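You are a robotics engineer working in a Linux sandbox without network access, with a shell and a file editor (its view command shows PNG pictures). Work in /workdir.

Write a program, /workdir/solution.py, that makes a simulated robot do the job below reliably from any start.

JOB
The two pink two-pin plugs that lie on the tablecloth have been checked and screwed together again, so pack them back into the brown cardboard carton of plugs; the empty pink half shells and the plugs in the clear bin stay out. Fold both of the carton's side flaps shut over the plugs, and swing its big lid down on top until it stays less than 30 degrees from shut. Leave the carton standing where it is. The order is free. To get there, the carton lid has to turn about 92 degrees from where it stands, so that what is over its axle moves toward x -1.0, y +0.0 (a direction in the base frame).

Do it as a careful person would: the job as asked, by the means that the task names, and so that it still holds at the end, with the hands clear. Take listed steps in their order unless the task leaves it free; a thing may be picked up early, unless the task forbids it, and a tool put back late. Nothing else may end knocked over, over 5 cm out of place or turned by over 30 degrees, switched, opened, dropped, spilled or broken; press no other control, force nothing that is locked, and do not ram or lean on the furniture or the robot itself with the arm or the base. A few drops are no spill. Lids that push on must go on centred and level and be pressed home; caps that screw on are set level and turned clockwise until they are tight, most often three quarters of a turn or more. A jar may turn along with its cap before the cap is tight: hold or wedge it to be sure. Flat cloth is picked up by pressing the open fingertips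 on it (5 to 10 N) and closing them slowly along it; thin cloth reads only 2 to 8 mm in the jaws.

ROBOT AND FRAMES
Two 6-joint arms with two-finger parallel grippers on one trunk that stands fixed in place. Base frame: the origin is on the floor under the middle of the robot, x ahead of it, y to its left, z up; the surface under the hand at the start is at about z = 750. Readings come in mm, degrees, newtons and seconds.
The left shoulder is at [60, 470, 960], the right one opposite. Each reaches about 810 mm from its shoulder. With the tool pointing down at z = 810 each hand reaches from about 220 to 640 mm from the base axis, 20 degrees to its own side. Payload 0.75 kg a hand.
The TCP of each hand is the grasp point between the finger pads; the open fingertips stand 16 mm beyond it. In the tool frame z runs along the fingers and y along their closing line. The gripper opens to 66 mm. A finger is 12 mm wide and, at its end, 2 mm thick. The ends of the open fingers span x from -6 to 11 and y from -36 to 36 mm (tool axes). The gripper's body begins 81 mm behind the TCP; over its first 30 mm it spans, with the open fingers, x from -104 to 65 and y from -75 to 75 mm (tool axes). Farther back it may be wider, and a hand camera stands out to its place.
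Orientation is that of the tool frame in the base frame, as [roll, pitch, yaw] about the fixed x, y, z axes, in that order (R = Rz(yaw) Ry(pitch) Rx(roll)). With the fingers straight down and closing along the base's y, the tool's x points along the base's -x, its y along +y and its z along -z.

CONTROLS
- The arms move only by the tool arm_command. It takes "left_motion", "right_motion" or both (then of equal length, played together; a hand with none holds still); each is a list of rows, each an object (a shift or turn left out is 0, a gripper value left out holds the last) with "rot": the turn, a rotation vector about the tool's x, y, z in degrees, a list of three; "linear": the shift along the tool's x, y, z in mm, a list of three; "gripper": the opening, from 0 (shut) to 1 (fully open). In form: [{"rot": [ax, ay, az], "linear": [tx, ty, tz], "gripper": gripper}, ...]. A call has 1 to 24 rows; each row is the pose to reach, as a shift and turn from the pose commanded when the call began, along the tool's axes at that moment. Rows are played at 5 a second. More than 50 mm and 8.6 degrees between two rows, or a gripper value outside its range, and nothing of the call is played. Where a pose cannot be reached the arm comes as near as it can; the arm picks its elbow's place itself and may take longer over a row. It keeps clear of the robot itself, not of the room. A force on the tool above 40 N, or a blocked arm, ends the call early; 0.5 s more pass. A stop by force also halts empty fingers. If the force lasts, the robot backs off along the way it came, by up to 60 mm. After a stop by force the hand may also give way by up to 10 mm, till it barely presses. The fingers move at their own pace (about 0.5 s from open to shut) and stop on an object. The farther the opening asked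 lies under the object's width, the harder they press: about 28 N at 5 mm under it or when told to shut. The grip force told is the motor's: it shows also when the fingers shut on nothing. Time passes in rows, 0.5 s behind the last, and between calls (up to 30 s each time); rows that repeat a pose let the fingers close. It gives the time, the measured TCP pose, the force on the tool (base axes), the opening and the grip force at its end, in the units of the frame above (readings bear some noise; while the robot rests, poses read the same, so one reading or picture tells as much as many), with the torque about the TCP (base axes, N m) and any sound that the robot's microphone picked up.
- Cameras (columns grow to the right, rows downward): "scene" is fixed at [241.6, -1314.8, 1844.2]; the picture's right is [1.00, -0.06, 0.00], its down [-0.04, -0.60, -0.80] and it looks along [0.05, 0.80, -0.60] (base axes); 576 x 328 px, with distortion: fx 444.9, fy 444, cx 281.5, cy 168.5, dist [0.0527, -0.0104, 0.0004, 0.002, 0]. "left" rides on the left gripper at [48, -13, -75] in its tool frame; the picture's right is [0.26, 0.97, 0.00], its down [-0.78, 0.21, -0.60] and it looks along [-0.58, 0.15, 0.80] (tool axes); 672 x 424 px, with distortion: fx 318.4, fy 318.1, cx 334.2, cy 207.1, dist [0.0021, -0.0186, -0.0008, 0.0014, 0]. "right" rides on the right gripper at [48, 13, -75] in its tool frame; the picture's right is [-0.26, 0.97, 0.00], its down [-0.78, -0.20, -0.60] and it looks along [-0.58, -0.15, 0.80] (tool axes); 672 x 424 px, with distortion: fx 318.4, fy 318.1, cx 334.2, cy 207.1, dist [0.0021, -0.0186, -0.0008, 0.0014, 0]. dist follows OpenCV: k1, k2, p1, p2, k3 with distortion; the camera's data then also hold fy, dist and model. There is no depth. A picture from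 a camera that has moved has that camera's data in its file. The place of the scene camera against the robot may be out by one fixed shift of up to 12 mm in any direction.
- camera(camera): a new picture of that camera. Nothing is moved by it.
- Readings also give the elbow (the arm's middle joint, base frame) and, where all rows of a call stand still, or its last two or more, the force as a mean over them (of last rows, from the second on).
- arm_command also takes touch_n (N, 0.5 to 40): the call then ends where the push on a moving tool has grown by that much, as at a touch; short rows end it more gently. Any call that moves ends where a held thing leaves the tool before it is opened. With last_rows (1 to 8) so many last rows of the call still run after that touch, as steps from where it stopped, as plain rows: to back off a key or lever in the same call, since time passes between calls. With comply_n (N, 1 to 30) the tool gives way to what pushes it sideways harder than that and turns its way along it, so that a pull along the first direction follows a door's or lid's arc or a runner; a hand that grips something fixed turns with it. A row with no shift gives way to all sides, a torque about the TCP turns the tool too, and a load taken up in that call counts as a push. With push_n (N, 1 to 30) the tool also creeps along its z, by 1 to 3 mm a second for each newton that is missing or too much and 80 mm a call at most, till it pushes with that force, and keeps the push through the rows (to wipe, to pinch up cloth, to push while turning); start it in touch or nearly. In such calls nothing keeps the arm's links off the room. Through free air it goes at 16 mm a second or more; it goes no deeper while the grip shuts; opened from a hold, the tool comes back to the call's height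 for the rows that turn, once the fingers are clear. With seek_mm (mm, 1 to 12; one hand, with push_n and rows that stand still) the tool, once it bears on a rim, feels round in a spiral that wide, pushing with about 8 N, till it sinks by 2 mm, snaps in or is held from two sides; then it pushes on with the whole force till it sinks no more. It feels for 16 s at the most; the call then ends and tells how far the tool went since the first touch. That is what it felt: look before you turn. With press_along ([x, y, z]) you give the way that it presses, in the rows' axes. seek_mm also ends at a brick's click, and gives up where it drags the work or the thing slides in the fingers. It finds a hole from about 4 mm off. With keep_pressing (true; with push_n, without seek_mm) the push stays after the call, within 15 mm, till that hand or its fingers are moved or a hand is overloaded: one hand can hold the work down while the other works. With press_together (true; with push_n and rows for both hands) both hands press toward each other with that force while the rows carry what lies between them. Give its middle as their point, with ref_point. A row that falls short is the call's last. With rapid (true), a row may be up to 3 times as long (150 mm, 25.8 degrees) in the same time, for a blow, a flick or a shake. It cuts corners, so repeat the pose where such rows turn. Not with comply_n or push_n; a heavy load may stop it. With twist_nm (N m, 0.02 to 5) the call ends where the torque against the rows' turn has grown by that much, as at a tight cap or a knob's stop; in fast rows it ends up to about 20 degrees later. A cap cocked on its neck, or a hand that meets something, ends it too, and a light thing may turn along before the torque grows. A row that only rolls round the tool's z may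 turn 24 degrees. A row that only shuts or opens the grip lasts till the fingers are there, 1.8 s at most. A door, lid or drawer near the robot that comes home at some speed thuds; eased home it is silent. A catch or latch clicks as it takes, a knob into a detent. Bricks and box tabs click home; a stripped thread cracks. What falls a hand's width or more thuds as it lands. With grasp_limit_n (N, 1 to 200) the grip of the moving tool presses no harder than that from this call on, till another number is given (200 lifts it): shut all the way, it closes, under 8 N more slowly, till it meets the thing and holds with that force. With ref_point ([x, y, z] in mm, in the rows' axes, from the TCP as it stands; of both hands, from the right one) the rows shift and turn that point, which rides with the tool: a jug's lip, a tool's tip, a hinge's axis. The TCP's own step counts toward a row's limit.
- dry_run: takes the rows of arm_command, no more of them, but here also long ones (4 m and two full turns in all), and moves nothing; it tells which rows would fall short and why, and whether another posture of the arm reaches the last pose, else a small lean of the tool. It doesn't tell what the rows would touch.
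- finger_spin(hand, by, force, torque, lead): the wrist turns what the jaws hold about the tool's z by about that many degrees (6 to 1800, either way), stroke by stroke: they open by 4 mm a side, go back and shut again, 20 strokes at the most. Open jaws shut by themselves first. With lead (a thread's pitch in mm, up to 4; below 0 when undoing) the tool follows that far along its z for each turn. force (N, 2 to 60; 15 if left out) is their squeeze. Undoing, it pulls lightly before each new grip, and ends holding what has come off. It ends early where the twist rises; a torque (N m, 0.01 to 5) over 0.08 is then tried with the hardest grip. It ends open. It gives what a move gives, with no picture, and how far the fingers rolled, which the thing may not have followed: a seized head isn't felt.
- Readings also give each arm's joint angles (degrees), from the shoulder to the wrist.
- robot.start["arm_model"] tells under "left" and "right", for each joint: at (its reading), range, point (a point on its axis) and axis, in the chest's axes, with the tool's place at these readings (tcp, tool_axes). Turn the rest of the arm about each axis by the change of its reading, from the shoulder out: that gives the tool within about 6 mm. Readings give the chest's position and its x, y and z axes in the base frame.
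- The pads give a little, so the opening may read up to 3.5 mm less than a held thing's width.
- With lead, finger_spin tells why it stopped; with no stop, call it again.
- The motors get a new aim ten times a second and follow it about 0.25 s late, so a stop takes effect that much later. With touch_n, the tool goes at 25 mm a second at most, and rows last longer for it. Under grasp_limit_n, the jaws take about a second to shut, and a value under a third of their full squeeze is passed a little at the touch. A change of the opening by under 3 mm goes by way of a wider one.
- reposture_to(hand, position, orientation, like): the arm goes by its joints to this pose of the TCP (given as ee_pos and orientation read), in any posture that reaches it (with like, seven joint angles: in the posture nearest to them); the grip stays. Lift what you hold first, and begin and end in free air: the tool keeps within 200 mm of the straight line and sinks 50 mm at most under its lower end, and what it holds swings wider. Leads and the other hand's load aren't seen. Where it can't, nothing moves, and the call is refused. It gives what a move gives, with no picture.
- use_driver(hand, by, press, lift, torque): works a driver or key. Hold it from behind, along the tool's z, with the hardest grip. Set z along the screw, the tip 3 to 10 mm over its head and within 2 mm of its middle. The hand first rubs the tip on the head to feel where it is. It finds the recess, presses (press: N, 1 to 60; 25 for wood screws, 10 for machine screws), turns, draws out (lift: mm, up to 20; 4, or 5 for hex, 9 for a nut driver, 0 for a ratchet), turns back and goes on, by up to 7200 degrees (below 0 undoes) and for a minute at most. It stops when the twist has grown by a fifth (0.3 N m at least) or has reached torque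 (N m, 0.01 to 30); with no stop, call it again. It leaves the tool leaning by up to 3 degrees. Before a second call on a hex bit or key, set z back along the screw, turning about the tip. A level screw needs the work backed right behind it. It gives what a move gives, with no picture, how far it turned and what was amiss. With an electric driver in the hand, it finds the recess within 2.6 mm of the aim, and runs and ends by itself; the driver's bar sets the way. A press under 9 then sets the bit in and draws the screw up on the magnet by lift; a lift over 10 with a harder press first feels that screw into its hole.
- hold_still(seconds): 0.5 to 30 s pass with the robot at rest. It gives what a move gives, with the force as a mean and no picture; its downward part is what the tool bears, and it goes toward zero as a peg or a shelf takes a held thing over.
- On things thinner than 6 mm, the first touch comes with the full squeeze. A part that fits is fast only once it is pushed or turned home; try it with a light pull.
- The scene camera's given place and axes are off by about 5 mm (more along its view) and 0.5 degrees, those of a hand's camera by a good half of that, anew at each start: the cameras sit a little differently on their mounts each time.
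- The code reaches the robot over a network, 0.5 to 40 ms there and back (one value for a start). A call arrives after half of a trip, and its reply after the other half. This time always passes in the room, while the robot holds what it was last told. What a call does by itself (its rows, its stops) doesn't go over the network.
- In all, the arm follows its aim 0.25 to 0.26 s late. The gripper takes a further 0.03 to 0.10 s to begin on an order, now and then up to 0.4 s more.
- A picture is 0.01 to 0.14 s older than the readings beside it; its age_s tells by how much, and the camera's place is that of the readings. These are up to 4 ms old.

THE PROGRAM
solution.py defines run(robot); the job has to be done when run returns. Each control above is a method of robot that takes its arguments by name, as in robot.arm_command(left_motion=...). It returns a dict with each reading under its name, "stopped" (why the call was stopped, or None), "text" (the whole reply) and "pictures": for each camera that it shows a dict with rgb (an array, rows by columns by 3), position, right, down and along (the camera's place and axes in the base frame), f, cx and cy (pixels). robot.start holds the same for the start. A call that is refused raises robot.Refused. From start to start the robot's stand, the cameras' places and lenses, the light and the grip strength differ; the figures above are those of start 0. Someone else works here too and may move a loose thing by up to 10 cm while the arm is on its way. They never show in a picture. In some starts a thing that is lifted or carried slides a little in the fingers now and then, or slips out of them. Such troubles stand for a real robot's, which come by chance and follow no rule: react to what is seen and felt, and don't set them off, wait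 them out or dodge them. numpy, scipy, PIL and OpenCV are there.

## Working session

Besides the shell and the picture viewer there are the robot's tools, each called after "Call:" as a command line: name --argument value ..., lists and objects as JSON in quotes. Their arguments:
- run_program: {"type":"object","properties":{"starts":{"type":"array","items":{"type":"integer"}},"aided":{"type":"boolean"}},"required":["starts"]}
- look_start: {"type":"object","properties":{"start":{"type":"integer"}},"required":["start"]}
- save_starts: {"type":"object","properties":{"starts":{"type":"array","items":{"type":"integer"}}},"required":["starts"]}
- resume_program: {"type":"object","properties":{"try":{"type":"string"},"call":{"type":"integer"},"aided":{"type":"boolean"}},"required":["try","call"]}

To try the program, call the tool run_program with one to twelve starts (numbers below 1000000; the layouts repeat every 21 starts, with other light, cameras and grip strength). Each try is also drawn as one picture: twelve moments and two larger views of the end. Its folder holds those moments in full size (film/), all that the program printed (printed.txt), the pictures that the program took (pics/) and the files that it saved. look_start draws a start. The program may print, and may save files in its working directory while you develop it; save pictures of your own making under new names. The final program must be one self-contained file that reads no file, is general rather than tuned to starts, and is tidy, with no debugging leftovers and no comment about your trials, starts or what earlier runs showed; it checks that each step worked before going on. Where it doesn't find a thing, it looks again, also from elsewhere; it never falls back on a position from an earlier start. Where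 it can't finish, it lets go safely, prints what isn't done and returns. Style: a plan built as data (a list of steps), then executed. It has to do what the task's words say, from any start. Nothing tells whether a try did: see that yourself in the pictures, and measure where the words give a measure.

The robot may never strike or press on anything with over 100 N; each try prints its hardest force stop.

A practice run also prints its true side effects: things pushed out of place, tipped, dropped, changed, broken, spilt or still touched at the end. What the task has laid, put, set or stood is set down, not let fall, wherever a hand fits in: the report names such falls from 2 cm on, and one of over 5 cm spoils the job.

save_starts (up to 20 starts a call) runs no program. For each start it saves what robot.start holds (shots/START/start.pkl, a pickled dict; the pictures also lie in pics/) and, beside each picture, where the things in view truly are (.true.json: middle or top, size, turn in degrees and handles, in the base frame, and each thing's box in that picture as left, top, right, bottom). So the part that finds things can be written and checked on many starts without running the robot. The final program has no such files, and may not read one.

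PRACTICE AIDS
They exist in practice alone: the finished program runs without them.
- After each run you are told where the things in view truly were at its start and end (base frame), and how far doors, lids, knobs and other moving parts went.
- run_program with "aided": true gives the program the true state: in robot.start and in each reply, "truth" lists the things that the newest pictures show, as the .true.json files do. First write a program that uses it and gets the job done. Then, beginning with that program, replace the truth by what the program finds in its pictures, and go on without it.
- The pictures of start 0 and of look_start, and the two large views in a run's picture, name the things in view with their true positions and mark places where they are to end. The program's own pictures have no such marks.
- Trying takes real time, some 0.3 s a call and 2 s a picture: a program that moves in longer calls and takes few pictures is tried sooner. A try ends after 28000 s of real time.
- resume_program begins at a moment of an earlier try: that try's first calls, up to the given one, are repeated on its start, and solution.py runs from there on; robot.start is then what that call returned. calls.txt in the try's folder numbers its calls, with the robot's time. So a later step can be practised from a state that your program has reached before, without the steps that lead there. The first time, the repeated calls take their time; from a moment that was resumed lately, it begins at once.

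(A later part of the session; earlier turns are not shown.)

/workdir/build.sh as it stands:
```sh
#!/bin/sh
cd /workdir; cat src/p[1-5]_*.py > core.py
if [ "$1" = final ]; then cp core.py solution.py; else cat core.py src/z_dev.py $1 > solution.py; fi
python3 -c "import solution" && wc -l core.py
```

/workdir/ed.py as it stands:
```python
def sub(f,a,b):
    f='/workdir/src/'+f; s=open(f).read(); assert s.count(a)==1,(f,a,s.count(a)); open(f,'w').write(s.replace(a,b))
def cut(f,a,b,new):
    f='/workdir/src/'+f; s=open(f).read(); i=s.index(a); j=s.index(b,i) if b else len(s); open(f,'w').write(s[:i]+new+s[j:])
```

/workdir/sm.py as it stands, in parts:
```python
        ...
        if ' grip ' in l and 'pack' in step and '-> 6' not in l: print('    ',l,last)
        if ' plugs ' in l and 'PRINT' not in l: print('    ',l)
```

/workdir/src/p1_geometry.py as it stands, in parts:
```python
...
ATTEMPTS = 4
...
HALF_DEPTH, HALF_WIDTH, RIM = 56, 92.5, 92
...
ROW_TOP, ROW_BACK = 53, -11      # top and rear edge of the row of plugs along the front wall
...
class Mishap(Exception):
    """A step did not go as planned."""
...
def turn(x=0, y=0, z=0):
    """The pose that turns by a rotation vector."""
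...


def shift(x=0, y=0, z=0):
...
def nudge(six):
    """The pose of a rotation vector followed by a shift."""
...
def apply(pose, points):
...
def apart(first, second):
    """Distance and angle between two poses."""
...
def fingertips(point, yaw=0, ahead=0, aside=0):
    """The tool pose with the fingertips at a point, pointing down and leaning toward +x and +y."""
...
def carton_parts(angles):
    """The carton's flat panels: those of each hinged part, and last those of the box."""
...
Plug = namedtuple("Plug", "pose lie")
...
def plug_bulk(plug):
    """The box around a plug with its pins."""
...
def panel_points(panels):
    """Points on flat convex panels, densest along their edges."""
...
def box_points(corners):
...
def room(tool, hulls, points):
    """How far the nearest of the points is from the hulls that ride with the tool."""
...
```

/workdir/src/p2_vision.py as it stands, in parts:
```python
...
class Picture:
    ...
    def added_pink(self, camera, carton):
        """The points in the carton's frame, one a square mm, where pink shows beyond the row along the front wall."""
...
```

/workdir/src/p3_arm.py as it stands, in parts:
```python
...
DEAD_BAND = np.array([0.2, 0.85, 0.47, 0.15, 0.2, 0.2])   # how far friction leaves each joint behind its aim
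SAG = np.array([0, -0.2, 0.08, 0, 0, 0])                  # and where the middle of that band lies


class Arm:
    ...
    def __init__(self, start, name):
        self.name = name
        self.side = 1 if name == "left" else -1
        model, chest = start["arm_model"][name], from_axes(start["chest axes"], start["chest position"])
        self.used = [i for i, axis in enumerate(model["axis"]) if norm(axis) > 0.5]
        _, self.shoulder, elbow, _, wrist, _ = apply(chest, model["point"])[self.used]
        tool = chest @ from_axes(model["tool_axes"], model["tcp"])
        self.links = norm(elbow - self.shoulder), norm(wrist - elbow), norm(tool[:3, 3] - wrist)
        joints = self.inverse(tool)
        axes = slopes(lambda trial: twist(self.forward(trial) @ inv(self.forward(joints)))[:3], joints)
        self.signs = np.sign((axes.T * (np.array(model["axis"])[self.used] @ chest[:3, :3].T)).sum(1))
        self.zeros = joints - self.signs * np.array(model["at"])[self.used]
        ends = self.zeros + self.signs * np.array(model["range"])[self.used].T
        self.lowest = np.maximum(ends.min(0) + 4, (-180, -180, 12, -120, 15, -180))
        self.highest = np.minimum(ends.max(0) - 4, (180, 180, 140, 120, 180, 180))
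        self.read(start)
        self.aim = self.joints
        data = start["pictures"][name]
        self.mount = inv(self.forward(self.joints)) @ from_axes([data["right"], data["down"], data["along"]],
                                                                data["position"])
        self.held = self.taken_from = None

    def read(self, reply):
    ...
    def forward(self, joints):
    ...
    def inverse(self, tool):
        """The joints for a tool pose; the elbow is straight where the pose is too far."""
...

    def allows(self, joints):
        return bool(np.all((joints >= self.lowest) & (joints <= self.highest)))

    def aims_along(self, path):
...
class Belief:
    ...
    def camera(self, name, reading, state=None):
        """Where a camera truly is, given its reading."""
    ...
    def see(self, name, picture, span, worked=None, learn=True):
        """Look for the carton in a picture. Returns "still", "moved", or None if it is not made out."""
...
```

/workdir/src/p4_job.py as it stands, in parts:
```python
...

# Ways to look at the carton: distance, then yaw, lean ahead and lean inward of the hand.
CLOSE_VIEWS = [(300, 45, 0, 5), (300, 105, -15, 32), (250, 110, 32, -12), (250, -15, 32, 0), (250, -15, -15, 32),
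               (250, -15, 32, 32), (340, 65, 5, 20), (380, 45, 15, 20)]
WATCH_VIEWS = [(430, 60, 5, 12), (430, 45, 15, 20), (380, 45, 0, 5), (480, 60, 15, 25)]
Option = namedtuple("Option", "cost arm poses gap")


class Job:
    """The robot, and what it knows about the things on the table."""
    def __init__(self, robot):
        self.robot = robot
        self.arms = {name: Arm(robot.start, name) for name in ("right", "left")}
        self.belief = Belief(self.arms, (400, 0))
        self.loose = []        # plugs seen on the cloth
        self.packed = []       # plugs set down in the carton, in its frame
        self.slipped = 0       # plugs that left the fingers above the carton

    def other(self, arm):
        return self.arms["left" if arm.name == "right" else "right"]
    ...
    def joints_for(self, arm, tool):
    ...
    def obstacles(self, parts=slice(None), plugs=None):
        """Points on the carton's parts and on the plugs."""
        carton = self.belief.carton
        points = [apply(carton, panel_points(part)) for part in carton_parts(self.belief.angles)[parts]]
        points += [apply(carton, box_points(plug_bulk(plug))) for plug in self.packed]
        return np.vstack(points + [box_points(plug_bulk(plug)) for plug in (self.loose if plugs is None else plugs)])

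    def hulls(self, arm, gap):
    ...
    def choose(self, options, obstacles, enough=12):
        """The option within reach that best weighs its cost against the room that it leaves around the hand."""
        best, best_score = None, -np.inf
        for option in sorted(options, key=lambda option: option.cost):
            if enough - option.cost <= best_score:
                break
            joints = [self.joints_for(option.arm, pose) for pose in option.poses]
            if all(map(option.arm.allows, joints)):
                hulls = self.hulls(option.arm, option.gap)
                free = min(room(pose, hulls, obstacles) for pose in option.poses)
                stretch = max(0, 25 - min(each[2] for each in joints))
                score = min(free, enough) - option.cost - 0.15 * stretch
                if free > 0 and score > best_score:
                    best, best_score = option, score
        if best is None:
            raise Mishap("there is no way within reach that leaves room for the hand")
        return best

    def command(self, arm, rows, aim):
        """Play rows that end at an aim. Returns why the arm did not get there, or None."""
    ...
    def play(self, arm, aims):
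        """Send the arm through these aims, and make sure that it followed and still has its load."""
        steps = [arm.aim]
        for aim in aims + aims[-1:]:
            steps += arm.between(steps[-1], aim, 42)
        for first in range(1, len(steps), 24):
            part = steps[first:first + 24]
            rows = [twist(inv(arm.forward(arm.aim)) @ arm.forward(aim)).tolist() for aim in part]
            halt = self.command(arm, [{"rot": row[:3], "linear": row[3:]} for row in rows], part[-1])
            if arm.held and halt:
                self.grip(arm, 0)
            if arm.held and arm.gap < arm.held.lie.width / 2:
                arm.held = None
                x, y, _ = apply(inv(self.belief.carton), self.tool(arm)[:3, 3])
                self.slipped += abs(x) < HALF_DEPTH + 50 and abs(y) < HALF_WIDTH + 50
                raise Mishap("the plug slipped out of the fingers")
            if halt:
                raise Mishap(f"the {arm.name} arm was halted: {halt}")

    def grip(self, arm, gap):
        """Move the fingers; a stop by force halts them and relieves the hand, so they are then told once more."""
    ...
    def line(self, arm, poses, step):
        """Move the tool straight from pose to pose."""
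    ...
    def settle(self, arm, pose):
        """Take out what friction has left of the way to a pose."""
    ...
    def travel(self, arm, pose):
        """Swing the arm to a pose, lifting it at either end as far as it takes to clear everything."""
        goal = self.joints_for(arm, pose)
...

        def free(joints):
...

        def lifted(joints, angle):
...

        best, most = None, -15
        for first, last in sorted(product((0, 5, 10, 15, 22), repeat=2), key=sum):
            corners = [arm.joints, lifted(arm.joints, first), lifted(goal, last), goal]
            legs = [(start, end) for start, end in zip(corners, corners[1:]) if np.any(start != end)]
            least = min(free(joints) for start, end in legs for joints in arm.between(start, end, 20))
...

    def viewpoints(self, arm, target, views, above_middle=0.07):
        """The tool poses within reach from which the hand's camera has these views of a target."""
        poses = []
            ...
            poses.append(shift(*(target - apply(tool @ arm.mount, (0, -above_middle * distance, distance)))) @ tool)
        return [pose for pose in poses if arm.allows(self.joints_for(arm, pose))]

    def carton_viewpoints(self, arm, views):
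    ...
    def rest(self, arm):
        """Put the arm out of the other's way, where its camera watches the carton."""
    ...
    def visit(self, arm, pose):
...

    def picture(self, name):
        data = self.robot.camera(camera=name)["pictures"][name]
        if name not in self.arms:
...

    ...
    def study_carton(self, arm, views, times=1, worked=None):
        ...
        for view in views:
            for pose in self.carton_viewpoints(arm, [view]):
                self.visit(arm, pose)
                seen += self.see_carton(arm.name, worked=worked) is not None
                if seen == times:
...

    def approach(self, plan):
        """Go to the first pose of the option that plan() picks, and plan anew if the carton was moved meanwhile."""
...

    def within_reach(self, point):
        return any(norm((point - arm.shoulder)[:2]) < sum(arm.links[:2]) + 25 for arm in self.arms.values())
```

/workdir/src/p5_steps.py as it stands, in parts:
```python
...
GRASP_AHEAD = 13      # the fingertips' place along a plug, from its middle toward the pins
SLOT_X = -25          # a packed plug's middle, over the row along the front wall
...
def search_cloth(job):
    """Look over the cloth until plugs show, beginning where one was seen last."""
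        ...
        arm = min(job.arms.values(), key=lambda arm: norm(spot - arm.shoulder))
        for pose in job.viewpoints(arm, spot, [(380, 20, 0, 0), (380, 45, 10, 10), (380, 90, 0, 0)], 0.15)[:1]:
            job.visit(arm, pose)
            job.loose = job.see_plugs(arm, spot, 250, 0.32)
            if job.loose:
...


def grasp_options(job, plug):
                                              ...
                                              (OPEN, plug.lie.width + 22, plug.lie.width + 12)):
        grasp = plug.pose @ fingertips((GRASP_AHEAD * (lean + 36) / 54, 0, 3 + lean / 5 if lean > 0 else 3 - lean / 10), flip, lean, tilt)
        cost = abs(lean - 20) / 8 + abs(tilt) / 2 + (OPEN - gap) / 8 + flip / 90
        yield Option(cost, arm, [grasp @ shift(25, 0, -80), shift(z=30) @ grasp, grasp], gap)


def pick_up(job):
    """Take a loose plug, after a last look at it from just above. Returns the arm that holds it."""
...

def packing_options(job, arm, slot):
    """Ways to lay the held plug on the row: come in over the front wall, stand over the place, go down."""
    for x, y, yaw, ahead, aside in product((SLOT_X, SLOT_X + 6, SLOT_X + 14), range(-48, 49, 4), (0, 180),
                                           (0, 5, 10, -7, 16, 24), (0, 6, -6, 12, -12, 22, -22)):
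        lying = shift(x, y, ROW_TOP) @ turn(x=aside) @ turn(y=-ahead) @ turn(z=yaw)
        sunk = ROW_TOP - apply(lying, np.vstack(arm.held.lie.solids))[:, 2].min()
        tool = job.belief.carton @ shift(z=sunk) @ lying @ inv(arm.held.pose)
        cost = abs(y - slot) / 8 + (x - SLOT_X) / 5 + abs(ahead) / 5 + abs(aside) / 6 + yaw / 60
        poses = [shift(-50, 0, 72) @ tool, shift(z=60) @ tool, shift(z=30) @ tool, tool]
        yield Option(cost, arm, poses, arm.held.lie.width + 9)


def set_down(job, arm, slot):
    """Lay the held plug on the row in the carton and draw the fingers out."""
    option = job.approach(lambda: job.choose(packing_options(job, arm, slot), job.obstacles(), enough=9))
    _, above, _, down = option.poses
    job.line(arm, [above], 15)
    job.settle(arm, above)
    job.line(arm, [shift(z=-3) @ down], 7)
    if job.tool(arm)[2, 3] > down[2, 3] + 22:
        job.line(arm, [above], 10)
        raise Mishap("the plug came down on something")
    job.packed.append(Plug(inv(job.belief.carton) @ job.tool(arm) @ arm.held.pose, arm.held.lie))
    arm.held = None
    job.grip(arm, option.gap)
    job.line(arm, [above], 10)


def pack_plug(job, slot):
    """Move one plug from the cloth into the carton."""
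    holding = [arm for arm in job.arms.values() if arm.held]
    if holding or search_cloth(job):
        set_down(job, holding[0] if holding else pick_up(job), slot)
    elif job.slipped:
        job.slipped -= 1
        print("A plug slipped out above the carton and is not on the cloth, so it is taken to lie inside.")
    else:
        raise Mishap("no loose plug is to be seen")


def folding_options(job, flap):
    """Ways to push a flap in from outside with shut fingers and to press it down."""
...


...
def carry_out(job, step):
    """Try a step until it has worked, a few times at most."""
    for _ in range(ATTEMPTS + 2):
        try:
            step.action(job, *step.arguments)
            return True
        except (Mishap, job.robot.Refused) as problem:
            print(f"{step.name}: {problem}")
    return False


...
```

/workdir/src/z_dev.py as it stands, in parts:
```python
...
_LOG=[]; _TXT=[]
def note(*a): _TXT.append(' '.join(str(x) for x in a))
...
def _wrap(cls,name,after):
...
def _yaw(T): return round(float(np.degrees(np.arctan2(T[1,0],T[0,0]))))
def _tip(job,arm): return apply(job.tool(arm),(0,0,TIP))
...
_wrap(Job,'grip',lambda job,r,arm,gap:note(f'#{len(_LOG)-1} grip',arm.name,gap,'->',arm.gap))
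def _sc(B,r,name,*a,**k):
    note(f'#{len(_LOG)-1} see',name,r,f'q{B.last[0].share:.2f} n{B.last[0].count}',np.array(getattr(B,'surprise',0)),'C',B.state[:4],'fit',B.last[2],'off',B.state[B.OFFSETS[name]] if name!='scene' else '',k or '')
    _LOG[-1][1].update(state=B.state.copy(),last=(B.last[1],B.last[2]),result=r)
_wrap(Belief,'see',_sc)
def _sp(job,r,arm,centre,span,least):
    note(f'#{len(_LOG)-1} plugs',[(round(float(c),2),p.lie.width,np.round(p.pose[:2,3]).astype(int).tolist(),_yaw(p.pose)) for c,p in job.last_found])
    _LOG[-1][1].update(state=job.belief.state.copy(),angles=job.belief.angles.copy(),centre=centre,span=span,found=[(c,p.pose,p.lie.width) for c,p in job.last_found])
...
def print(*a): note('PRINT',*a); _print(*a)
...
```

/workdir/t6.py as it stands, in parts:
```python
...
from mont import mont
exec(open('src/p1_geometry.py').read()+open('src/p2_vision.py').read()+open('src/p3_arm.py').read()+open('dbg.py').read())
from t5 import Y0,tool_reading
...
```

```bash
cd /workdir && python3 - <<'EOF'
from ed import *
# ---- job
sub('p4_job.py','''        self.loose = []        # plugs seen on the cloth
        self.packed = []       # plugs set down in the carton, in its frame
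        self.slipped = 0       # plugs that left the fingers above the carton
''','''        self.loose = []                   # plugs seen on the cloth
        self.packed = np.empty((0, 3))    # where packed plugs show in the carton, in its frame
        self.unconfirmed = 0              # plugs that left the fingers over the carton and have not been seen since
        self.chosen, self.failed = [], []      # end poses of the options picked in this attempt, and in failed ones
''')
sub('p4_job.py','''        """Points on the carton's parts and on the plugs."""
        carton = self.belief.carton
        points = [apply(carton, panel_points(part)) for part in carton_parts(self.belief.angles)[parts]]
        points += [apply(carton, box_points(plug_bulk(plug))) for plug in self.packed]
''','''        """Points on the carton's parts and on the loose plugs."""
        points = [apply(self.belief.carton, panel_points(part)) for part in carton_parts(self.belief.angles)[parts]]
''')
sub('p4_job.py','''                score = min(free, enough) - option.cost - 0.15 * stretch
''','''                has_failed = any(max(apart(option.poses[-1], pose)) < 7 for pose in self.failed)
                score = min(free, enough) - option.cost - 0.15 * stretch - 8 * has_failed
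''')
sub('p4_job.py','''leaves room for the hand")
        return best
''','''leaves room for the hand")
        self.chosen = [best.poses[-1]]
        return best
''')
sub('p4_job.py','self.slipped += abs(x) < HALF_DEPTH + 50 and abs(y) < HALF_WIDTH + 50','self.unconfirmed += abs(x) < HALF_DEPTH + 60 and abs(y) < HALF_WIDTH + 60')
sub('p4_job.py','''        for first, last in sorted(product((0, 5, 10, 15, 22), repeat=2), key=sum):
            corners = [arm.joints, lifted(arm.joints, first), lifted(goal, last), goal]
''','''        routes = [[arm.joints, lifted(arm.joints, first), lifted(goal, last), goal]
                  for first, last in product((0, 5, 10, 15, 22), repeat=2)]
        for corners in sorted(routes, key=lambda route: sorted(arm.forward(joints)[2, 3] for joints in route)[::-1]):
''')
sub('p4_job.py','''        """The tool poses within reach from which the hand's camera has these views of a target."""''',
'''        """The tool poses within easy reach from which the hand's camera has these views of a target."""''')
sub('p4_job.py','''        return [pose for pose in poses if arm.allows(self.joints_for(arm, pose))]
''','''        return [pose for pose in poses if arm.allows(self.joints_for(arm, pose), BENT)]
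''')
sub('p3_arm.py','''    def allows(self, joints):
        return bool(np.all((joints >= self.lowest) & (joints <= self.highest)))
''','''    def allows(self, joints, least_bend=12):
        return bool(joints[2] >= least_bend and np.all((joints >= self.lowest) & (joints <= self.highest)))
''')
sub('p3_arm.py','(-180, -180, 12, -120, 15, -180)','(-180, -180, 0, -120, 15, -180)')
sub('p3_arm.py','''# and where the middle of that band lies
''','''# and where the middle of that band lies
BENT = 28             # with a straighter elbow, friction reads as a large force on the tool
''')
sub('p4_job.py','stretch = max(0, 25 - min(each[2] for each in joints))','stretch = max(0, BENT - min(each[2] for each in joints))')
sub('p4_job.py','''    def picture(self, name):
''','''    def tour(self, arm, poses):
        """Stop at each of these poses, passing over those that the arm does not get to."""
        for pose in poses:
            try:
                self.visit(arm, pose)
            except Mishap as problem:
                print(f"a viewpoint is left out: {problem}")
            else:
                yield pose

    def picture(self, name):
''')
sub('p4_job.py','''            for pose in self.carton_viewpoints(arm, [view]):
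                self.visit(arm, pose)
''','''            for _ in self.tour(arm, self.carton_viewpoints(arm, [view])):
''')
sub('p4_job.py','''    def within_reach(self, point):
''','''    def see_packed(self):
        """Look into the carton with both hands away. True if it shows one more plug than at the last look."""
        for arm in self.arms.values():
            self.rest(arm)
        for name in ("left", "right"):
            picture = self.picture(name)
            if self.belief.see(name, picture, 130, learn=False):
                pink = picture.added_pink(self.belief.camera(name, picture.reading), self.belief.carton)
                if len(pink) > len(self.packed) + 200:
                    self.packed = pink
                    return True
        return False

    def within_reach(self, point):
''')
# ---- steps
sub('p5_steps.py','''        for pose in job.viewpoints(arm, spot, [(380, 20, 0, 0), (380, 45, 10, 10), (380, 90, 0, 0)], 0.15)[:1]:
            job.visit(arm, pose)
''','''        for _ in job.tour(arm, job.viewpoints(arm, spot, CLOTH_VIEWS, 0.15)[:1]):
''')
sub('p4_job.py','''WATCH_VIEWS = [(430, 60, 5, 12), (430, 45, 15, 20), (380, 45, 0, 5), (480, 60, 15, 25)]
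''','''WATCH_VIEWS = [(430, 60, 5, 12), (430, 45, 15, 20), (380, 45, 0, 5), (480, 60, 15, 25)]
CLOTH_VIEWS = [(380, 20, 0, 0), (380, 45, 10, 10), (380, 90, 0, 0)]
''')
sub('p4_job.py','# Ways to look at the carton: distance','# Ways to look at a thing: distance')
cut('p5_steps.py','def packing_options','def folding_options','''def packing_options(job, arm, slot):
    """Ways to lay the held plug on the row: come in over the front wall, stand over the place, go down."""
    for y in range(-48, 49, 4):
        crowding = max(0, 32 - np.min(abs(job.packed[:, 1] - y), initial=32))
        for back, yaw, ahead, aside in product((0, 3, 8, 14), (0, 180), (0, 5, 10, -7, 16, 24),
                                               (0, 6, -6, 12, -12, 22, -22)):
            lying = shift(SLOT_X + back, y, ROW_TOP) @ turn(x=aside) @ turn(y=-ahead) @ turn(z=yaw)
            sunk = ROW_TOP - apply(lying, np.vstack(arm.held.lie.solids))[:, 2].min()
            tool = job.belief.carton @ shift(z=sunk) @ lying @ inv(arm.held.pose)
            cost = abs(y - slot) / 3 + crowding * 1.5 + back / 2.5 + abs(ahead) / 5 + abs(aside) / 6 + yaw / 60
            poses = [shift(-50, 0, 72) @ tool, shift(z=60) @ tool, shift(z=30) @ tool, tool]
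            yield Option(cost, arm, poses, arm.held.lie.width + 9)


def set_down(job, arm, slot):
    """Lay the held plug on the row in the carton and draw the fingers out."""
    option = job.approach(lambda: job.choose(packing_options(job, arm, slot), job.obstacles(), enough=7))
    entry, above, _, down = option.poses
    job.line(arm, [above], 15)
    job.settle(arm, above)
    job.line(arm, [shift(z=-3) @ down], 7)
    if job.tool(arm)[2, 3] > down[2, 3] + 22:
        job.line(arm, [above], 10)
        raise Mishap("the plug came down on something")
    arm.held = None
    job.unconfirmed += 1
    job.grip(arm, option.gap)
    job.line(arm, [above, entry], 10)


def pack_plug(job, slot):
    """Move one plug from the cloth into the carton and see it there. One that has slipped may have fallen in."""
    if not (job.unconfirmed and job.see_packed()):
        holding = [arm for arm in job.arms.values() if arm.held]
        if holding or search_cloth(job):
            set_down(job, holding[0] if holding else pick_up(job), slot)
            if not job.see_packed():
                raise Mishap("the plug does not show in the carton")
        elif job.unconfirmed:
            print("A plug left the fingers over the carton and is not on the cloth, so it is taken to lie inside.")
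        else:
            raise Mishap("no loose plug is to be seen")
    job.unconfirmed -= 1


''')
sub('p5_steps.py','''    for _ in range(ATTEMPTS + 2):
        try:
''','''    job.failed = []
    for _ in range(ATTEMPTS + 2):
        job.chosen = []
        try:
''')
sub('p5_steps.py','''            print(f"{step.name}: {problem}")
''','''            print(f"{step.name}: {problem}")
            job.failed += job.chosen
''')
sub('p5_steps.py','''        grasp = plug.pose @ fingertips((GRASP_AHEAD * (lean + 36) / 54, 0, 3 + lean / 5 if lean > 0 else 3 - lean / 10), flip, lean, tilt)
''','''        point = GRASP_AHEAD + (lean - 18) / 4, 0, 3 + max(lean / 5, -lean / 10)
        grasp = plug.pose @ fingertips(point, flip, lean, tilt)
''')
# ---- dev wrapper
sub('z_dev.py','''def _sc(B,r,name,*a,**k):
    note(f'#{len(_LOG)-1} see',name,r,f'q{B.last[0].share:.2f} n{B.last[0].count}',np.array(getattr(B,'surprise',0)),'C',B.state[:4],'fit',B.last[2],'off',B.state[B.OFFSETS[name]] if name!='scene' else '',k or '')
    _LOG[-1][1].update(state=B.state.copy(),last=(B.last[1],B.last[2]),result=r)
''','''_K={'sur':[]}
def _keep(name):
    f=globals()[name]
    def g(*a,**k): _K[name]=f(*a,**k); return _K[name]
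    globals()[name]=g
_keep('fit_outline');_keep('find_plugs')
_wrap(Belief,'weigh',lambda B,r,*a:_K['sur'].append(r[2]))
def _sc(B,r,name,*a,**k):
    f=_K['fit_outline']
    note(f'#{len(_LOG)-1} see',name,r,f'q{f.share:.2f} n{f.count}',np.array(_K['sur']),'C',B.state[:4],'ang',B.angles,'off',B.state[B.OFFSETS[name]] if name!='scene' else '',k or '');_K['sur']=[]
    _LOG[-1][1].update(state=B.state.copy(),last=None,result=r,angles=B.angles.copy())
def _pk(p,g,*a):
    ys=np.unique(g[:,1]);note(f'#{len(_LOG)-1} pink',[(int(s[0]),int(s[-1]),int(np.isin(g[:,1],s).sum())) for s in np.split(ys,np.where(np.diff(ys)>1)[0]+1) if len(s)])
_wrap(Picture,'added_pink',_pk)
''')
s=open('src/z_dev.py').read().replace('job.last_found',"_K['find_plugs']");open('src/z_dev.py','w').write(s)
EOF
./build.sh; sed -i "s/if ' plugs ' in l and/if (' plugs ' in l or ' pink ' in l) and/" sm.py
```

```text
1019 core.py
```

```bash
cd /workdir && python3 - <<'EOF'
from ed import *
sub('p4_job.py','''                pink = picture.added_pink(self.belief.camera(name, picture.reading), self.belief.carton)
                if len(pink) > len(self.packed) + 200:
                    self.packed = pink
                    return True
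        return False
''','''                before = len(self.packed)
                self.packed = picture.added_pink(self.belief.camera(name, picture.reading), self.belief.carton)
                return len(self.packed) > before + 200
        raise Mishap("the hands' cameras cannot make out the carton")
''')
sub('p5_steps.py','    entry, above, _, down = option.poses','    _, above, _, down = option.poses')
sub('p5_steps.py','    job.line(arm, [above, entry], 10)','    job.line(arm, [above], 10)')
EOF
cat > x_inj.py <<'EOF'

# ======================= fault injection (practice only) =======================
FAULTS=__FAULTS__
_S={}
def _rng(job):
    if 'rng' not in _S:
        _S['rng']=np.random.default_rng(int(job.robot.start['pictures']['scene']['rgb'].astype(np.int64).sum()))
        g=_S['rng'];_S['slip_at']=(int(g.integers(0,2)),float(g.uniform(0.02,1)));_S['move_at']=int(g.integers(0,2));_S['picks']=0;_S['jolt']=int(g.integers(0,5));_S['appr']=0
    return _S['rng']
_pick=pick_up
def pick_up(job):
    g=_rng(job);n=_S['picks'];_S['picks']+=1
    if 'move' in FAULTS and n==_S['move_at']:
        stale=list(job.loose);arm=_pick(job);plug=stale[0]
        for _ in range(400):
            a=g.uniform(0,2*np.pi);d=g.uniform(40,100);yw=g.uniform(-180,180) if g.random()<0.7 else 0
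            new=shift(d*np.cos(a),d*np.sin(a),0)@plug.pose@turn(z=yw);tool=new@inv(arm.held.pose)
            if all(arm.allows(job.joints_for(arm,shift(z=z)@tool),25) for z in(0,40)) and min(room(shift(z=z)@tool,job.hulls(arm,40),job.obstacles()) for z in(0,40))>6: break
        print(f'INJECT move to {new[:2,3]} yaw {_yaw(new)}')
        job.travel(arm,shift(z=40)@tool);job.line(arm,[tool],7);arm.held=None;job.grip(arm,40);job.line(arm,[shift(z=50)@tool],10)
        job.loose=stale;job.rest(arm)
    arm=_pick(job)
    if 'slide' in FAULTS:
        six=np.array([0,g.uniform(-15,15),0,g.uniform(-7,7),0,g.uniform(-9,4)]);print('INJECT slide',six)
        arm.held=Plug(nudge(six)@arm.held.pose,arm.held.lie)
    if 'slip' in FAULTS and n==_S['slip_at'][0]: _S['rows_left']=int(_S['slip_at'][1]*42)+1
    return arm
_cmd=Job.command
def _command(job,arm,rows,aim):
    if arm.held and _S.get('rows_left'):
        if _S['rows_left']>len(rows): _S['rows_left']-=len(rows)
        else:
            n=_S.pop('rows_left');r=rows[n-1];at=arm.inverse(arm.forward(arm.aim)@nudge(r['rot']+r['linear']))
            _cmd(job,arm,rows[:n],at);print('INJECT slip at',_tip(job,arm))
            _cmd(job,arm,[{'gripper':0.6}]*2,at);_cmd(job,arm,[{'gripper':0}]*2,at)
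            return 'the held thing left the tool'
    return _cmd(job,arm,rows,aim)
Job.command=_command
_appr=Job.approach
def _approach(job,plan):
    g=_rng(job);n=_S['appr'];_S['appr']+=1
    if 'carton' in FAULTS and n==_S['jolt']:
        d=np.r_[g.uniform(-60,10),g.uniform(-60,60),0,g.uniform(-10,10)];job.belief.state=job.belief.state+np.r_[d,np.zeros(30)];print('INJECT carton belief off by',d)
    return _appr(job,plan)
Job.approach=_approach
EOF
cat > inj.sh <<'EOF'
#!/bin/sh
sed "s/__FAULTS__/'$1'/" x_inj.py > /tmp/inj.py; ./build.sh /tmp/inj.py
EOF
chmod +x inj.sh; ./inj.sh slip
```

```text
1018 core.py
```

Call:
run_program --starts '[32,33,34,35,36,37]' --aided true

```text
start 32: the program ran to its end; ended at 234 s after 134 calls; force stops 0; side effects: none; picture: runs/013_start32/film.png
truly, at the start (base frame, mm): upper-row plug middle [450.0, -172.0, 754.0], turned 0.0 degrees; upper-row plug middle [350.0, -172.0, 754.0], turned 0.0 degrees; narrow carton flap middle [454.0, -47.0, 863.0], turned to 103.2 degrees (shut 0.0, open 120.0); wide carton flap middle [453.0, 149.0, 868.0], turned to 105.4 degrees (shut 0.0, open 120.0); carton lid middle [528.0, 52.0, 900.0], turned to 106.6 degrees (shut 0.0, open 150.0); carton lock tab middle [391.0, 41.0, 843.0], turned to 165.1 degrees (shut 0.0, open 120.0); new pink plug middle [429.0, 118.0, 795.0], turned -90.0 degrees; new pink plug middle [429.0, 90.0, 795.0], turned -90.0 degrees; new pink plug middle [430.0, -24.0, 795.0], turned -90.0 degrees; plug cover middle [350.0, -172.0, 762.0], turned 0.0 degrees; new pink plug middle [429.0, 62.0, 795.0], turned -90.0 degrees; plug pin middle [344.0, -149.0, 757.0], turned 0.0 degrees; plug pin middle [356.0, -149.0, 757.0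], turned 0.0 degrees; new pink plug middle [430.0, 34.0, 795.0], turned -90.0 degrees; cardboard divider middle [453.0, 49.0, 786.0], turned -90.0 degrees; plug carton middle [454.0, 50.0, 796.0], turned -90.0 degrees
truly, at the end (base frame, mm): upper-row plug middle [429.0, 13.0, 807.0], turned -90.0 degrees; upper-row plug middle [430.0, 75.0, 807.0], turned -90.0 degrees; narrow carton flap middle [455.0, -20.0, 842.0], turned to -0.0 degrees (shut 0.0, open 120.0); wide carton flap middle [454.0, 114.0, 842.0], turned to -0.0 degrees (shut 0.0, open 120.0); carton lid middle [454.0, 52.0, 858.0], turned to 13.3 degrees (shut 0.0, open 150.0); carton lock tab middle [392.0, 41.0, 843.0], turned to 165.1 degrees (shut 0.0, open 120.0); new pink plug middle [430.0, 118.0, 795.0], turned -90.0 degrees; plug cover middle [430.0, 75.0, 815.0], turned -90.0 degrees; plug cover middle [429.0, 13.0, 815.0], turned -90.0 degrees; new pink plug middle [431.0, -24.0, 795.0], turned -90.0 degrees; new pink plug middle [431.0, 91.0, 795.0], turned -90.0 degrees; new pink plug middle [431.0, 5.0, 795.0], turned -90.0 degrees; new pink plug middle [431.0, 63.0, 795.0], turned -90.0 degrees; new pink plug middle [431.0, 34.0, 795.0], turned -90.0 degrees; plug carton middle [455.0, 50.0, 796.0], turned -90.0 degrees
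truly, parts that move: narrow carton flap turns from 0 (shut) to 120 (open) degrees: 103.2 at the start, -0 to 103.2 on the way, -0 at the end; wide carton flap turns from 0 (shut) to 120 (open) degrees: 105.4 at the start, -0 to 105.4 on the way, -0 at the end; carton lid turns from 0 (shut) to 150 (open) degrees: 106.6 at the start, 13 to 106.7 on the way, 13.3 at the end; carton lock tab turns from 0 (shut) to 120 (open) degrees: 165.1 at the start, 165.1 to 165.1 on the way, 165.1 at the end
INJECT slip at [ 402.  -150.3  953. ]
pack the second plug: the plug slipped out of the fingers
Done: both plugs are packed, the flaps are folded and the lid is shut.

start 33: the program ran to its end; ended at 209 s after 122 calls; force stops 0; side effects: none; picture: runs/013_start33/film.png
truly, at the start (base frame, mm): upper-row plug middle [450.0, -272.0, 754.0], turned 0.0 degrees; upper-row plug middle [350.0, -272.0, 754.0], turned 0.0 degrees; narrow carton flap middle [454.0, -147.0, 863.0], turned to 103.2 degrees (shut 0.0, open 120.0); wide carton flap middle [453.0, 49.0, 868.0], turned to 105.4 degrees (shut 0.0, open 120.0); carton lid middle [528.0, -47.0, 900.0], turned to 106.6 degrees (shut 0.0, open 150.0); carton lock tab middle [391.0, -59.0, 843.0], turned to 165.1 degrees (shut 0.0, open 120.0); new pink plug middle [429.0, 18.0, 795.0], turned -90.0 degrees; new pink plug middle [429.0, -10.0, 795.0], turned -90.0 degrees; new pink plug middle [429.0, -38.0, 795.0], turned -90.0 degrees; new pink plug middle [430.0, -66.0, 795.0], turned -90.0 degrees; new pink plug middle [430.0, -95.0, 795.0], turned -90.0 degrees; cardboard divider middle [453.0, -51.0, 786.0], turned -90.0 degrees; plug carton middle [454.0, -50.0, 796.0], turned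 -90.0 degrees; new pink plug middle [430.0, -124.0, 795.0], turned -90.0 degrees; plug cover middle [350.0, -272.0, 762.0], turned 0.0 degrees; plug pin middle [344.0, -249.0, 757.0], turned 0.0 degrees
truly, at the end (base frame, mm): upper-row plug middle [429.0, -87.0, 807.0], turned -91.0 degrees; upper-row plug middle [429.0, -33.0, 807.0], turned -91.0 degrees; narrow carton flap middle [455.0, -119.0, 842.0], turned to -0.0 degrees (shut 0.0, open 120.0); wide carton flap middle [454.0, 15.0, 842.0], turned to -0.0 degrees (shut 0.0, open 120.0); carton lid middle [454.0, -47.0, 858.0], turned to 13.3 degrees (shut 0.0, open 150.0); carton lock tab middle [392.0, -59.0, 843.0], turned to 165.1 degrees (shut 0.0, open 120.0); plug cover middle [429.0, -87.0, 815.0], turned -90.0 degrees; new pink plug middle [430.0, -123.0, 795.0], turned -90.0 degrees; new pink plug middle [430.0, 19.0, 795.0], turned -90.0 degrees; plug cover middle [429.0, -33.0, 815.0], turned -91.0 degrees; plug pin middle [452.0, -93.0, 809.0], turned -91.0 degrees; new pink plug middle [431.0, -93.0, 795.0], turned -90.0 degrees; new pink plug middle [430.0, -9.0, 795.0], turned -90.0 degrees; plug pin middle [452.0, -81.0, 809.0], turned -91.0 degrees; plug pin middle [451.0, -40.0, 809.0], turned -92.0 degrees; new pink plug middle [430.0, -65.0, 795.0], turned -90.0 degrees
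truly, parts that move: narrow carton flap turns from 0 (shut) to 120 (open) degrees: 103.2 at the start, -0 to 103.2 on the way, -0 at the end; wide carton flap turns from 0 (shut) to 120 (open) degrees: 105.4 at the start, -0 to 105.4 on the way, -0 at the end; carton lid turns from 0 (shut) to 150 (open) degrees: 106.6 at the start, 13.1 to 106.7 on the way, 13.3 at the end; carton lock tab turns from 0 (shut) to 120 (open) degrees: 165.1 at the start, 165.1 to 165.1 on the way, 165.1 at the end; red wire root turns from -90 (shut) to 90 (open) degrees: -0 at the start, -0 to -0 on the way, -0 at the end; terminal screw turns from 720 (shut) to 0 (open) degrees: 720 at the start, 720 to 720 on the way, 720 at the end; red wire turns from -90 (shut) to 90 (open) degrees: -0 at the start, -0 to -0 on the way, -0 at the end
INJECT slip at [ 324.3 -213.3  917.6]
pack the first plug: the plug slipped out of the fingers
Done: both plugs are packed, the flaps are folded and the lid is shut.

start 34: the program ran to its end; ended at 220 s after 130 calls; force stops 0; side effects: none; picture: runs/013_start34/film.png
truly, at the start (base frame, mm): upper-row plug middle [450.0, -222.0, 754.0], turned 0.0 degrees; plug carton top [454.0, 0.0, 752.0], turned -90.0 degrees; upper-row plug middle [350.0, -222.0, 754.0], turned 0.0 degrees; narrow carton flap middle [454.0, -97.0, 863.0], turned to 103.2 degrees (shut 0.0, open 120.0); wide carton flap middle [453.0, 99.0, 868.0], turned to 105.4 degrees (shut 0.0, open 120.0); carton lid middle [528.0, 2.0, 900.0], turned to 106.6 degrees (shut 0.0, open 150.0); carton lock tab middle [391.0, -9.0, 843.0], turned to 165.1 degrees (shut 0.0, open 120.0); new pink plug middle [429.0, 68.0, 795.0], turned -90.0 degrees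; new pink plug middle [429.0, 40.0, 795.0], turned -90.0 degrees; new pink plug middle [429.0, 12.0, 795.0], turned -90.0 degrees; new pink plug middle [430.0, -16.0, 795.0], turned -90.0 degrees; new pink plug middle [430.0, -45.0, 795.0], turned -90.0 degrees; cardboard divider middle [453.0, -1.0, 786.0], turned -90.0 degrees; new pink plug middle [430.0, -74.0, 795.0], turned -90.0 degrees; plug carton middle [454.0, 0.0, 796.0], turned -90.0 degrees; plug cover middle [350.0, -222.0, 762.0], turned 0.0 degrees
truly, at the end (base frame, mm): upper-row plug middle [432.0, -36.0, 807.0], turned -90.0 degrees; upper-row plug middle [429.0, 24.0, 807.0], turned -89.0 degrees; narrow carton flap middle [455.0, -69.0, 842.0], turned to -0.0 degrees (shut 0.0, open 120.0); wide carton flap middle [455.0, 65.0, 842.0], turned to -0.0 degrees (shut 0.0, open 120.0); carton lid middle [455.0, 3.0, 858.0], turned to 13.3 degrees (shut 0.0, open 150.0); carton lock tab middle [392.0, -9.0, 843.0], turned to 165.1 degrees (shut 0.0, open 120.0); new pink plug middle [431.0, 69.0, 795.0], turned -90.0 degrees; new pink plug middle [431.0, -74.0, 795.0], turned -90.0 degrees; plug cover middle [432.0, -36.0, 815.0], turned -90.0 degrees; plug cover middle [429.0, 24.0, 815.0], turned -89.0 degrees; new pink plug middle [431.0, 41.0, 795.0], turned -90.0 degrees; plug pin middle [455.0, -42.0, 809.0], turned -89.0 degrees; new pink plug middle [431.0, -44.0, 795.0], turned -90.0 degrees; plug pin middle [455.0, -29.0, 809.0], turned -89.0 degrees; new pink plug middle [431.0, 13.0, 795.0], turned -90.0 degrees; new pink plug middle [431.0, -16.0, 795.0], turned -90.0 degrees
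truly, parts that move: narrow carton flap turns from 0 (shut) to 120 (open) degrees: 103.2 at the start, -0 to 103.2 on the way, -0 at the end; wide carton flap turns from 0 (shut) to 120 (open) degrees: 105.4 at the start, -0 to 105.4 on the way, -0 at the end; carton lid turns from 0 (shut) to 150 (open) degrees: 106.6 at the start, 13.1 to 106.7 on the way, 13.3 at the end; carton lock tab turns from 0 (shut) to 120 (open) degrees: 165.1 at the start, 165.1 to 165.1 on the way, 165.1 at the end; red wire root turns from -90 (shut) to 90 (open) degrees: -0 at the start, -0 to -0 on the way, -0 at the end
INJECT slip at [ 399.1 -186.8  937.1]
pack the second plug: the plug slipped out of the fingers
Done: both plugs are packed, the flaps are folded and the lid is shut.

start 35: the program ran to its end; ended at 314 s after 164 calls; force stops 0; side effects: none; picture: runs/013_start35/film.png
truly, at the start (base frame, mm): upper-row plug middle [450.0, -172.0, 754.0], turned 0.0 degrees; upper-row plug middle [350.0, -172.0, 754.0], turned 0.0 degrees; narrow carton flap middle [454.0, -47.0, 863.0], turned to 103.2 degrees (shut 0.0, open 120.0); wide carton flap middle [453.0, 149.0, 868.0], turned to 105.4 degrees (shut 0.0, open 120.0); carton lid middle [528.0, 52.0, 900.0], turned to 106.6 degrees (shut 0.0, open 150.0); carton lock tab middle [391.0, 41.0, 843.0], turned to 165.1 degrees (shut 0.0, open 120.0); new pink plug middle [429.0, 118.0, 795.0], turned -90.0 degrees; new pink plug middle [429.0, 90.0, 795.0], turned -90.0 degrees; new pink plug middle [430.0, -24.0, 795.0], turned -90.0 degrees; new pink plug middle [429.0, 62.0, 795.0], turned -90.0 degrees; plug cover middle [350.0, -172.0, 762.0], turned 0.0 degrees; new pink plug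 middle [430.0, 34.0, 795.0], turned -90.0 degrees; plug pin middle [344.0, -149.0, 757.0], turned 0.0 degrees; new pink plug middle [430.0, 5.0, 795.0], turned -90.0 degrees; plug pin middle [356.0, -149.0, 757.0], turned 0.0 degrees; cardboard divider middle [453.0, 49.0, 786.0], turned -90.0 degrees
truly, at the end (base frame, mm): upper-row plug middle [433.0, 74.0, 807.0], turned -90.0 degrees; narrow carton flap middle [457.0, -19.0, 842.0], turned to -0.0 degrees (shut 0.0, open 120.0); wide carton flap middle [456.0, 115.0, 842.0], turned to -0.0 degrees (shut 0.0, open 120.0); carton lid middle [456.0, 52.0, 858.0], turned to 13.3 degrees (shut 0.0, open 150.0); carton lock tab middle [394.0, 41.0, 843.0], turned to 165.1 degrees (shut 0.0, open 120.0); new pink plug middle [433.0, 125.0, 795.0], turned -84.0 degrees; new pink plug middle [433.0, -24.0, 795.0], turned -90.0 degrees; plug cover middle [433.0, 74.0, 815.0], turned -90.0 degrees; new pink plug middle [433.0, 94.0, 795.0], turned -90.0 degrees; new pink plug middle [433.0, 4.0, 795.0], turned -92.0 degrees; new pink plug middle [434.0, 65.0, 795.0], turned -90.0 degrees; plug cover middle [464.0, 19.0, 810.0], turned -50.0 degrees; new pink plug middle [433.0, 34.0, 795.0], turned -89.0 degrees; plug carton middle [457.0, 50.0, 796.0], turned -90.0 degrees
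truly, parts that move: narrow carton flap turns from 0 (shut) to 120 (open) degrees: 103.2 at the start, -0 to 105.4 on the way, -0 at the end; wide carton flap turns from 0 (shut) to 120 (open) degrees: 105.4 at the start, -0 to 105.4 on the way, -0 at the end; carton lid turns from 0 (shut) to 150 (open) degrees: 106.6 at the start, 13 to 106.8 on the way, 13.3 at the end; carton lock tab turns from 0 (shut) to 120 (open) degrees: 165.1 at the start, 165.1 to 165.1 on the way, 165.1 at the end; red wire root turns from -90 (shut) to 90 (open) degrees: -0 at the start, -0 to -0 on the way, -0 at the end
INJECT slip at [ 405.  -112.2  937.8]
pack the second plug: the plug slipped out of the fingers
pack the second plug: the plug is not made out clearly
pack the second plug: the plug is not made out clearly
Done: both plugs are packed, the flaps are folded and the lid is shut.

start 36: the program ran to its end; ended at 226 s after 134 calls; force stops 0; side effects: none; picture: runs/013_start36/film.png
truly, at the start (base frame, mm): upper-row plug middle [450.0, -222.0, 754.0], turned 0.0 degrees; upper-row plug middle [350.0, -222.0, 754.0], turned 0.0 degrees; narrow carton flap middle [454.0, -97.0, 863.0], turned to 103.2 degrees (shut 0.0, open 120.0); wide carton flap middle [453.0, 99.0, 868.0], turned to 105.4 degrees (shut 0.0, open 120.0); carton lid middle [528.0, 2.0, 900.0], turned to 106.6 degrees (shut 0.0, open 150.0); carton lock tab middle [391.0, -9.0, 843.0], turned to 165.1 degrees (shut 0.0, open 120.0); plug cover middle [350.0, -222.0, 762.0], turned 0.0 degrees; new pink plug middle [429.0, 68.0, 795.0], turned -90.0 degrees; new pink plug middle [430.0, -74.0, 795.0], turned -90.0 degrees; plug pin middle [344.0, -199.0, 757.0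], turned 0.0 degrees; new pink plug middle [429.0, 40.0, 795.0], turned -90.0 degrees; plug pin middle [356.0, -199.0, 757.0], turned 0.0 degrees; new pink plug middle [429.0, 12.0, 795.0], turned -90.0 degrees; new pink plug middle [430.0, -45.0, 795.0], turned -90.0 degrees; new pink plug middle [430.0, -16.0, 795.0], turned -90.0 degrees; plug cover middle [450.0, -222.0, 762.0], turned 0.0 degrees
truly, at the end (base frame, mm): upper-row plug middle [434.0, 48.0, 807.0], turned -89.0 degrees; upper-row plug middle [431.0, -1.0, 807.0], turned -85.0 degrees; narrow carton flap middle [456.0, -70.0, 842.0], turned to -0.0 degrees (shut 0.0, open 120.0); wide carton flap middle [455.0, 64.0, 842.0], turned to -0.0 degrees (shut 0.0, open 120.0); carton lid middle [455.0, 2.0, 858.0], turned to 13.3 degrees (shut 0.0, open 150.0); carton lock tab middle [393.0, -10.0, 843.0], turned to 165.1 degrees (shut 0.0, open 120.0); plug cover middle [434.0, 48.0, 815.0], turned -89.0 degrees; new pink plug middle [432.0, -77.0, 795.0], turned -90.0 degrees; new pink plug middle [431.0, -50.0, 795.0], turned -90.0 degrees; new pink plug middle [433.0, 34.0, 795.0], turned -91.0 degrees; plug cover middle [431.0, -1.0, 815.0], turned -85.0 degrees; new pink plug middle [431.0, -22.0, 795.0], turned -90.0 degrees; new pink plug middle [431.0, 6.0, 795.0], turned -90.0 degrees; plug carton middle [456.0, -1.0, 796.0], turned -90.0 degrees
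truly, parts that move: narrow carton flap turns from 0 (shut) to 120 (open) degrees: 103.2 at the start, -0 to 103.2 on the way, -0 at the end; wide carton flap turns from 0 (shut) to 120 (open) degrees: 105.4 at the start, -0 to 105.4 on the way, -0 at the end; carton lid turns from 0 (shut) to 150 (open) degrees: 106.6 at the start, 13.1 to 106.7 on the way, 13.3 at the end; carton lock tab turns from 0 (shut) to 120 (open) degrees: 165.1 at the start, 165.1 to 165.1 on the way, 165.1 at the end; previous channel key slides from 0 (shut) to 1 (open) mm: -0 at the start, -0 to -0 on the way, -0 at the end; volume down key slides from 0 (shut) to 1 (open) mm: -0 at the start, -0 to -0 on the way, -0 at the end; next channel key slides from 0 (shut) to 1 (open) mm: -0 at the start, -0 to -0 on the way, -0 at the end; volume up key slides from 0 (shut) to 1 (open) mm: -0 at the start, -0 to -0 on the way, -0 at the end
INJECT slip at [423.3  22.4 870.5]
pack the first plug: the plug slipped out of the fingers
A plug left the fingers over the carton and is not on the cloth, so it is taken to lie inside.
Done: both plugs are packed, the flaps are folded and the lid is shut.

start 37: the program ran to its end; ended at 227 s after 128 calls; force stops 0; side effects: none; picture: runs/013_start37/film.png
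truly, at the start (base frame, mm): upper-row plug middle [450.0, -172.0, 754.0], turned 0.0 degrees; upper-row plug middle [350.0, -172.0, 754.0], turned 0.0 degrees; narrow carton flap middle [454.0, -47.0, 863.0], turned to 103.2 degrees (shut 0.0, open 120.0); wide carton flap middle [453.0, 149.0, 868.0], turned to 105.4 degrees (shut 0.0, open 120.0); carton lid middle [528.0, 52.0, 900.0], turned to 106.6 degrees (shut 0.0, open 150.0); carton lock tab middle [391.0, 41.0, 843.0], turned to 165.1 degrees (shut 0.0, open 120.0); new pink plug middle [429.0, 118.0, 795.0], turned -90.0 degrees; new pink plug middle [429.0, 90.0, 795.0], turned -90.0 degrees; new pink plug middle [429.0, 62.0, 795.0], turned -90.0 degrees; new pink plug middle [430.0, -24.0, 795.0], turned -90.0 degrees; new pink plug middle [430.0, 34.0, 795.0], turned -90.0 degrees; plug cover middle [350.0, -172.0, 762.0], turned 0.0 degrees; plug pin middle [344.0, -149.0, 757.0], turned 0.0 degrees; new pink plug middle [430.0, 5.0, 795.0], turned -90.0 degrees; plug pin middle [356.0, -149.0, 757.0], turned 0.0 degrees; cardboard divider middle [453.0, 49.0, 786.0], turned -90.0 degrees
truly, at the end (base frame, mm): upper-row plug middle [445.0, 22.0, 815.0], turned -89.0 degrees; narrow carton flap middle [456.0, -20.0, 842.0], turned to -0.0 degrees (shut 0.0, open 120.0); wide carton flap middle [454.0, 115.0, 842.0], turned to -0.0 degrees (shut 0.0, open 120.0); carton lid middle [455.0, 52.0, 858.0], turned to 13.3 degrees (shut 0.0, open 150.0); carton lock tab middle [392.0, 41.0, 843.0], turned to 165.1 degrees (shut 0.0, open 120.0); new pink plug middle [430.0, 118.0, 795.0], turned -90.0 degrees; new pink plug middle [431.0, -24.0, 795.0], turned -90.0 degrees; plug cover middle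 [432.0, 73.0, 815.0], turned -89.0 degrees; new pink plug middle [431.0, 91.0, 795.0], turned -90.0 degrees; new pink plug middle [431.0, 5.0, 795.0], turned -90.0 degrees; plug cover middle [445.0, 22.0, 807.0], turned -89.0 degrees; new pink plug middle [432.0, 63.0, 795.0], turned -90.0 degrees; new pink plug middle [431.0, 34.0, 795.0], turned -90.0 degrees; plug carton middle [455.0, 50.0, 796.0], turned -90.0 degrees
truly, parts that move: narrow carton flap turns from 0 (shut) to 120 (open) degrees: 103.2 at the start, -0 to 103.2 on the way, -0 at the end; wide carton flap turns from 0 (shut) to 120 (open) degrees: 105.4 at the start, -0 to 105.4 on the way, -0 at the end; carton lid turns from 0 (shut) to 150 (open) degrees: 106.6 at the start, 13.1 to 106.7 on the way, 13.3 at the end; carton lock tab turns from 0 (shut) to 120 (open) degrees: 165.1 at the start, 165.1 to 165.1 on the way, 165.1 at the end
INJECT slip at [387.7  12.1 928.2]
pack the second plug: the plug slipped out of the fingers
Done: both plugs are packed, the flaps are folded and the lid is shut.
```

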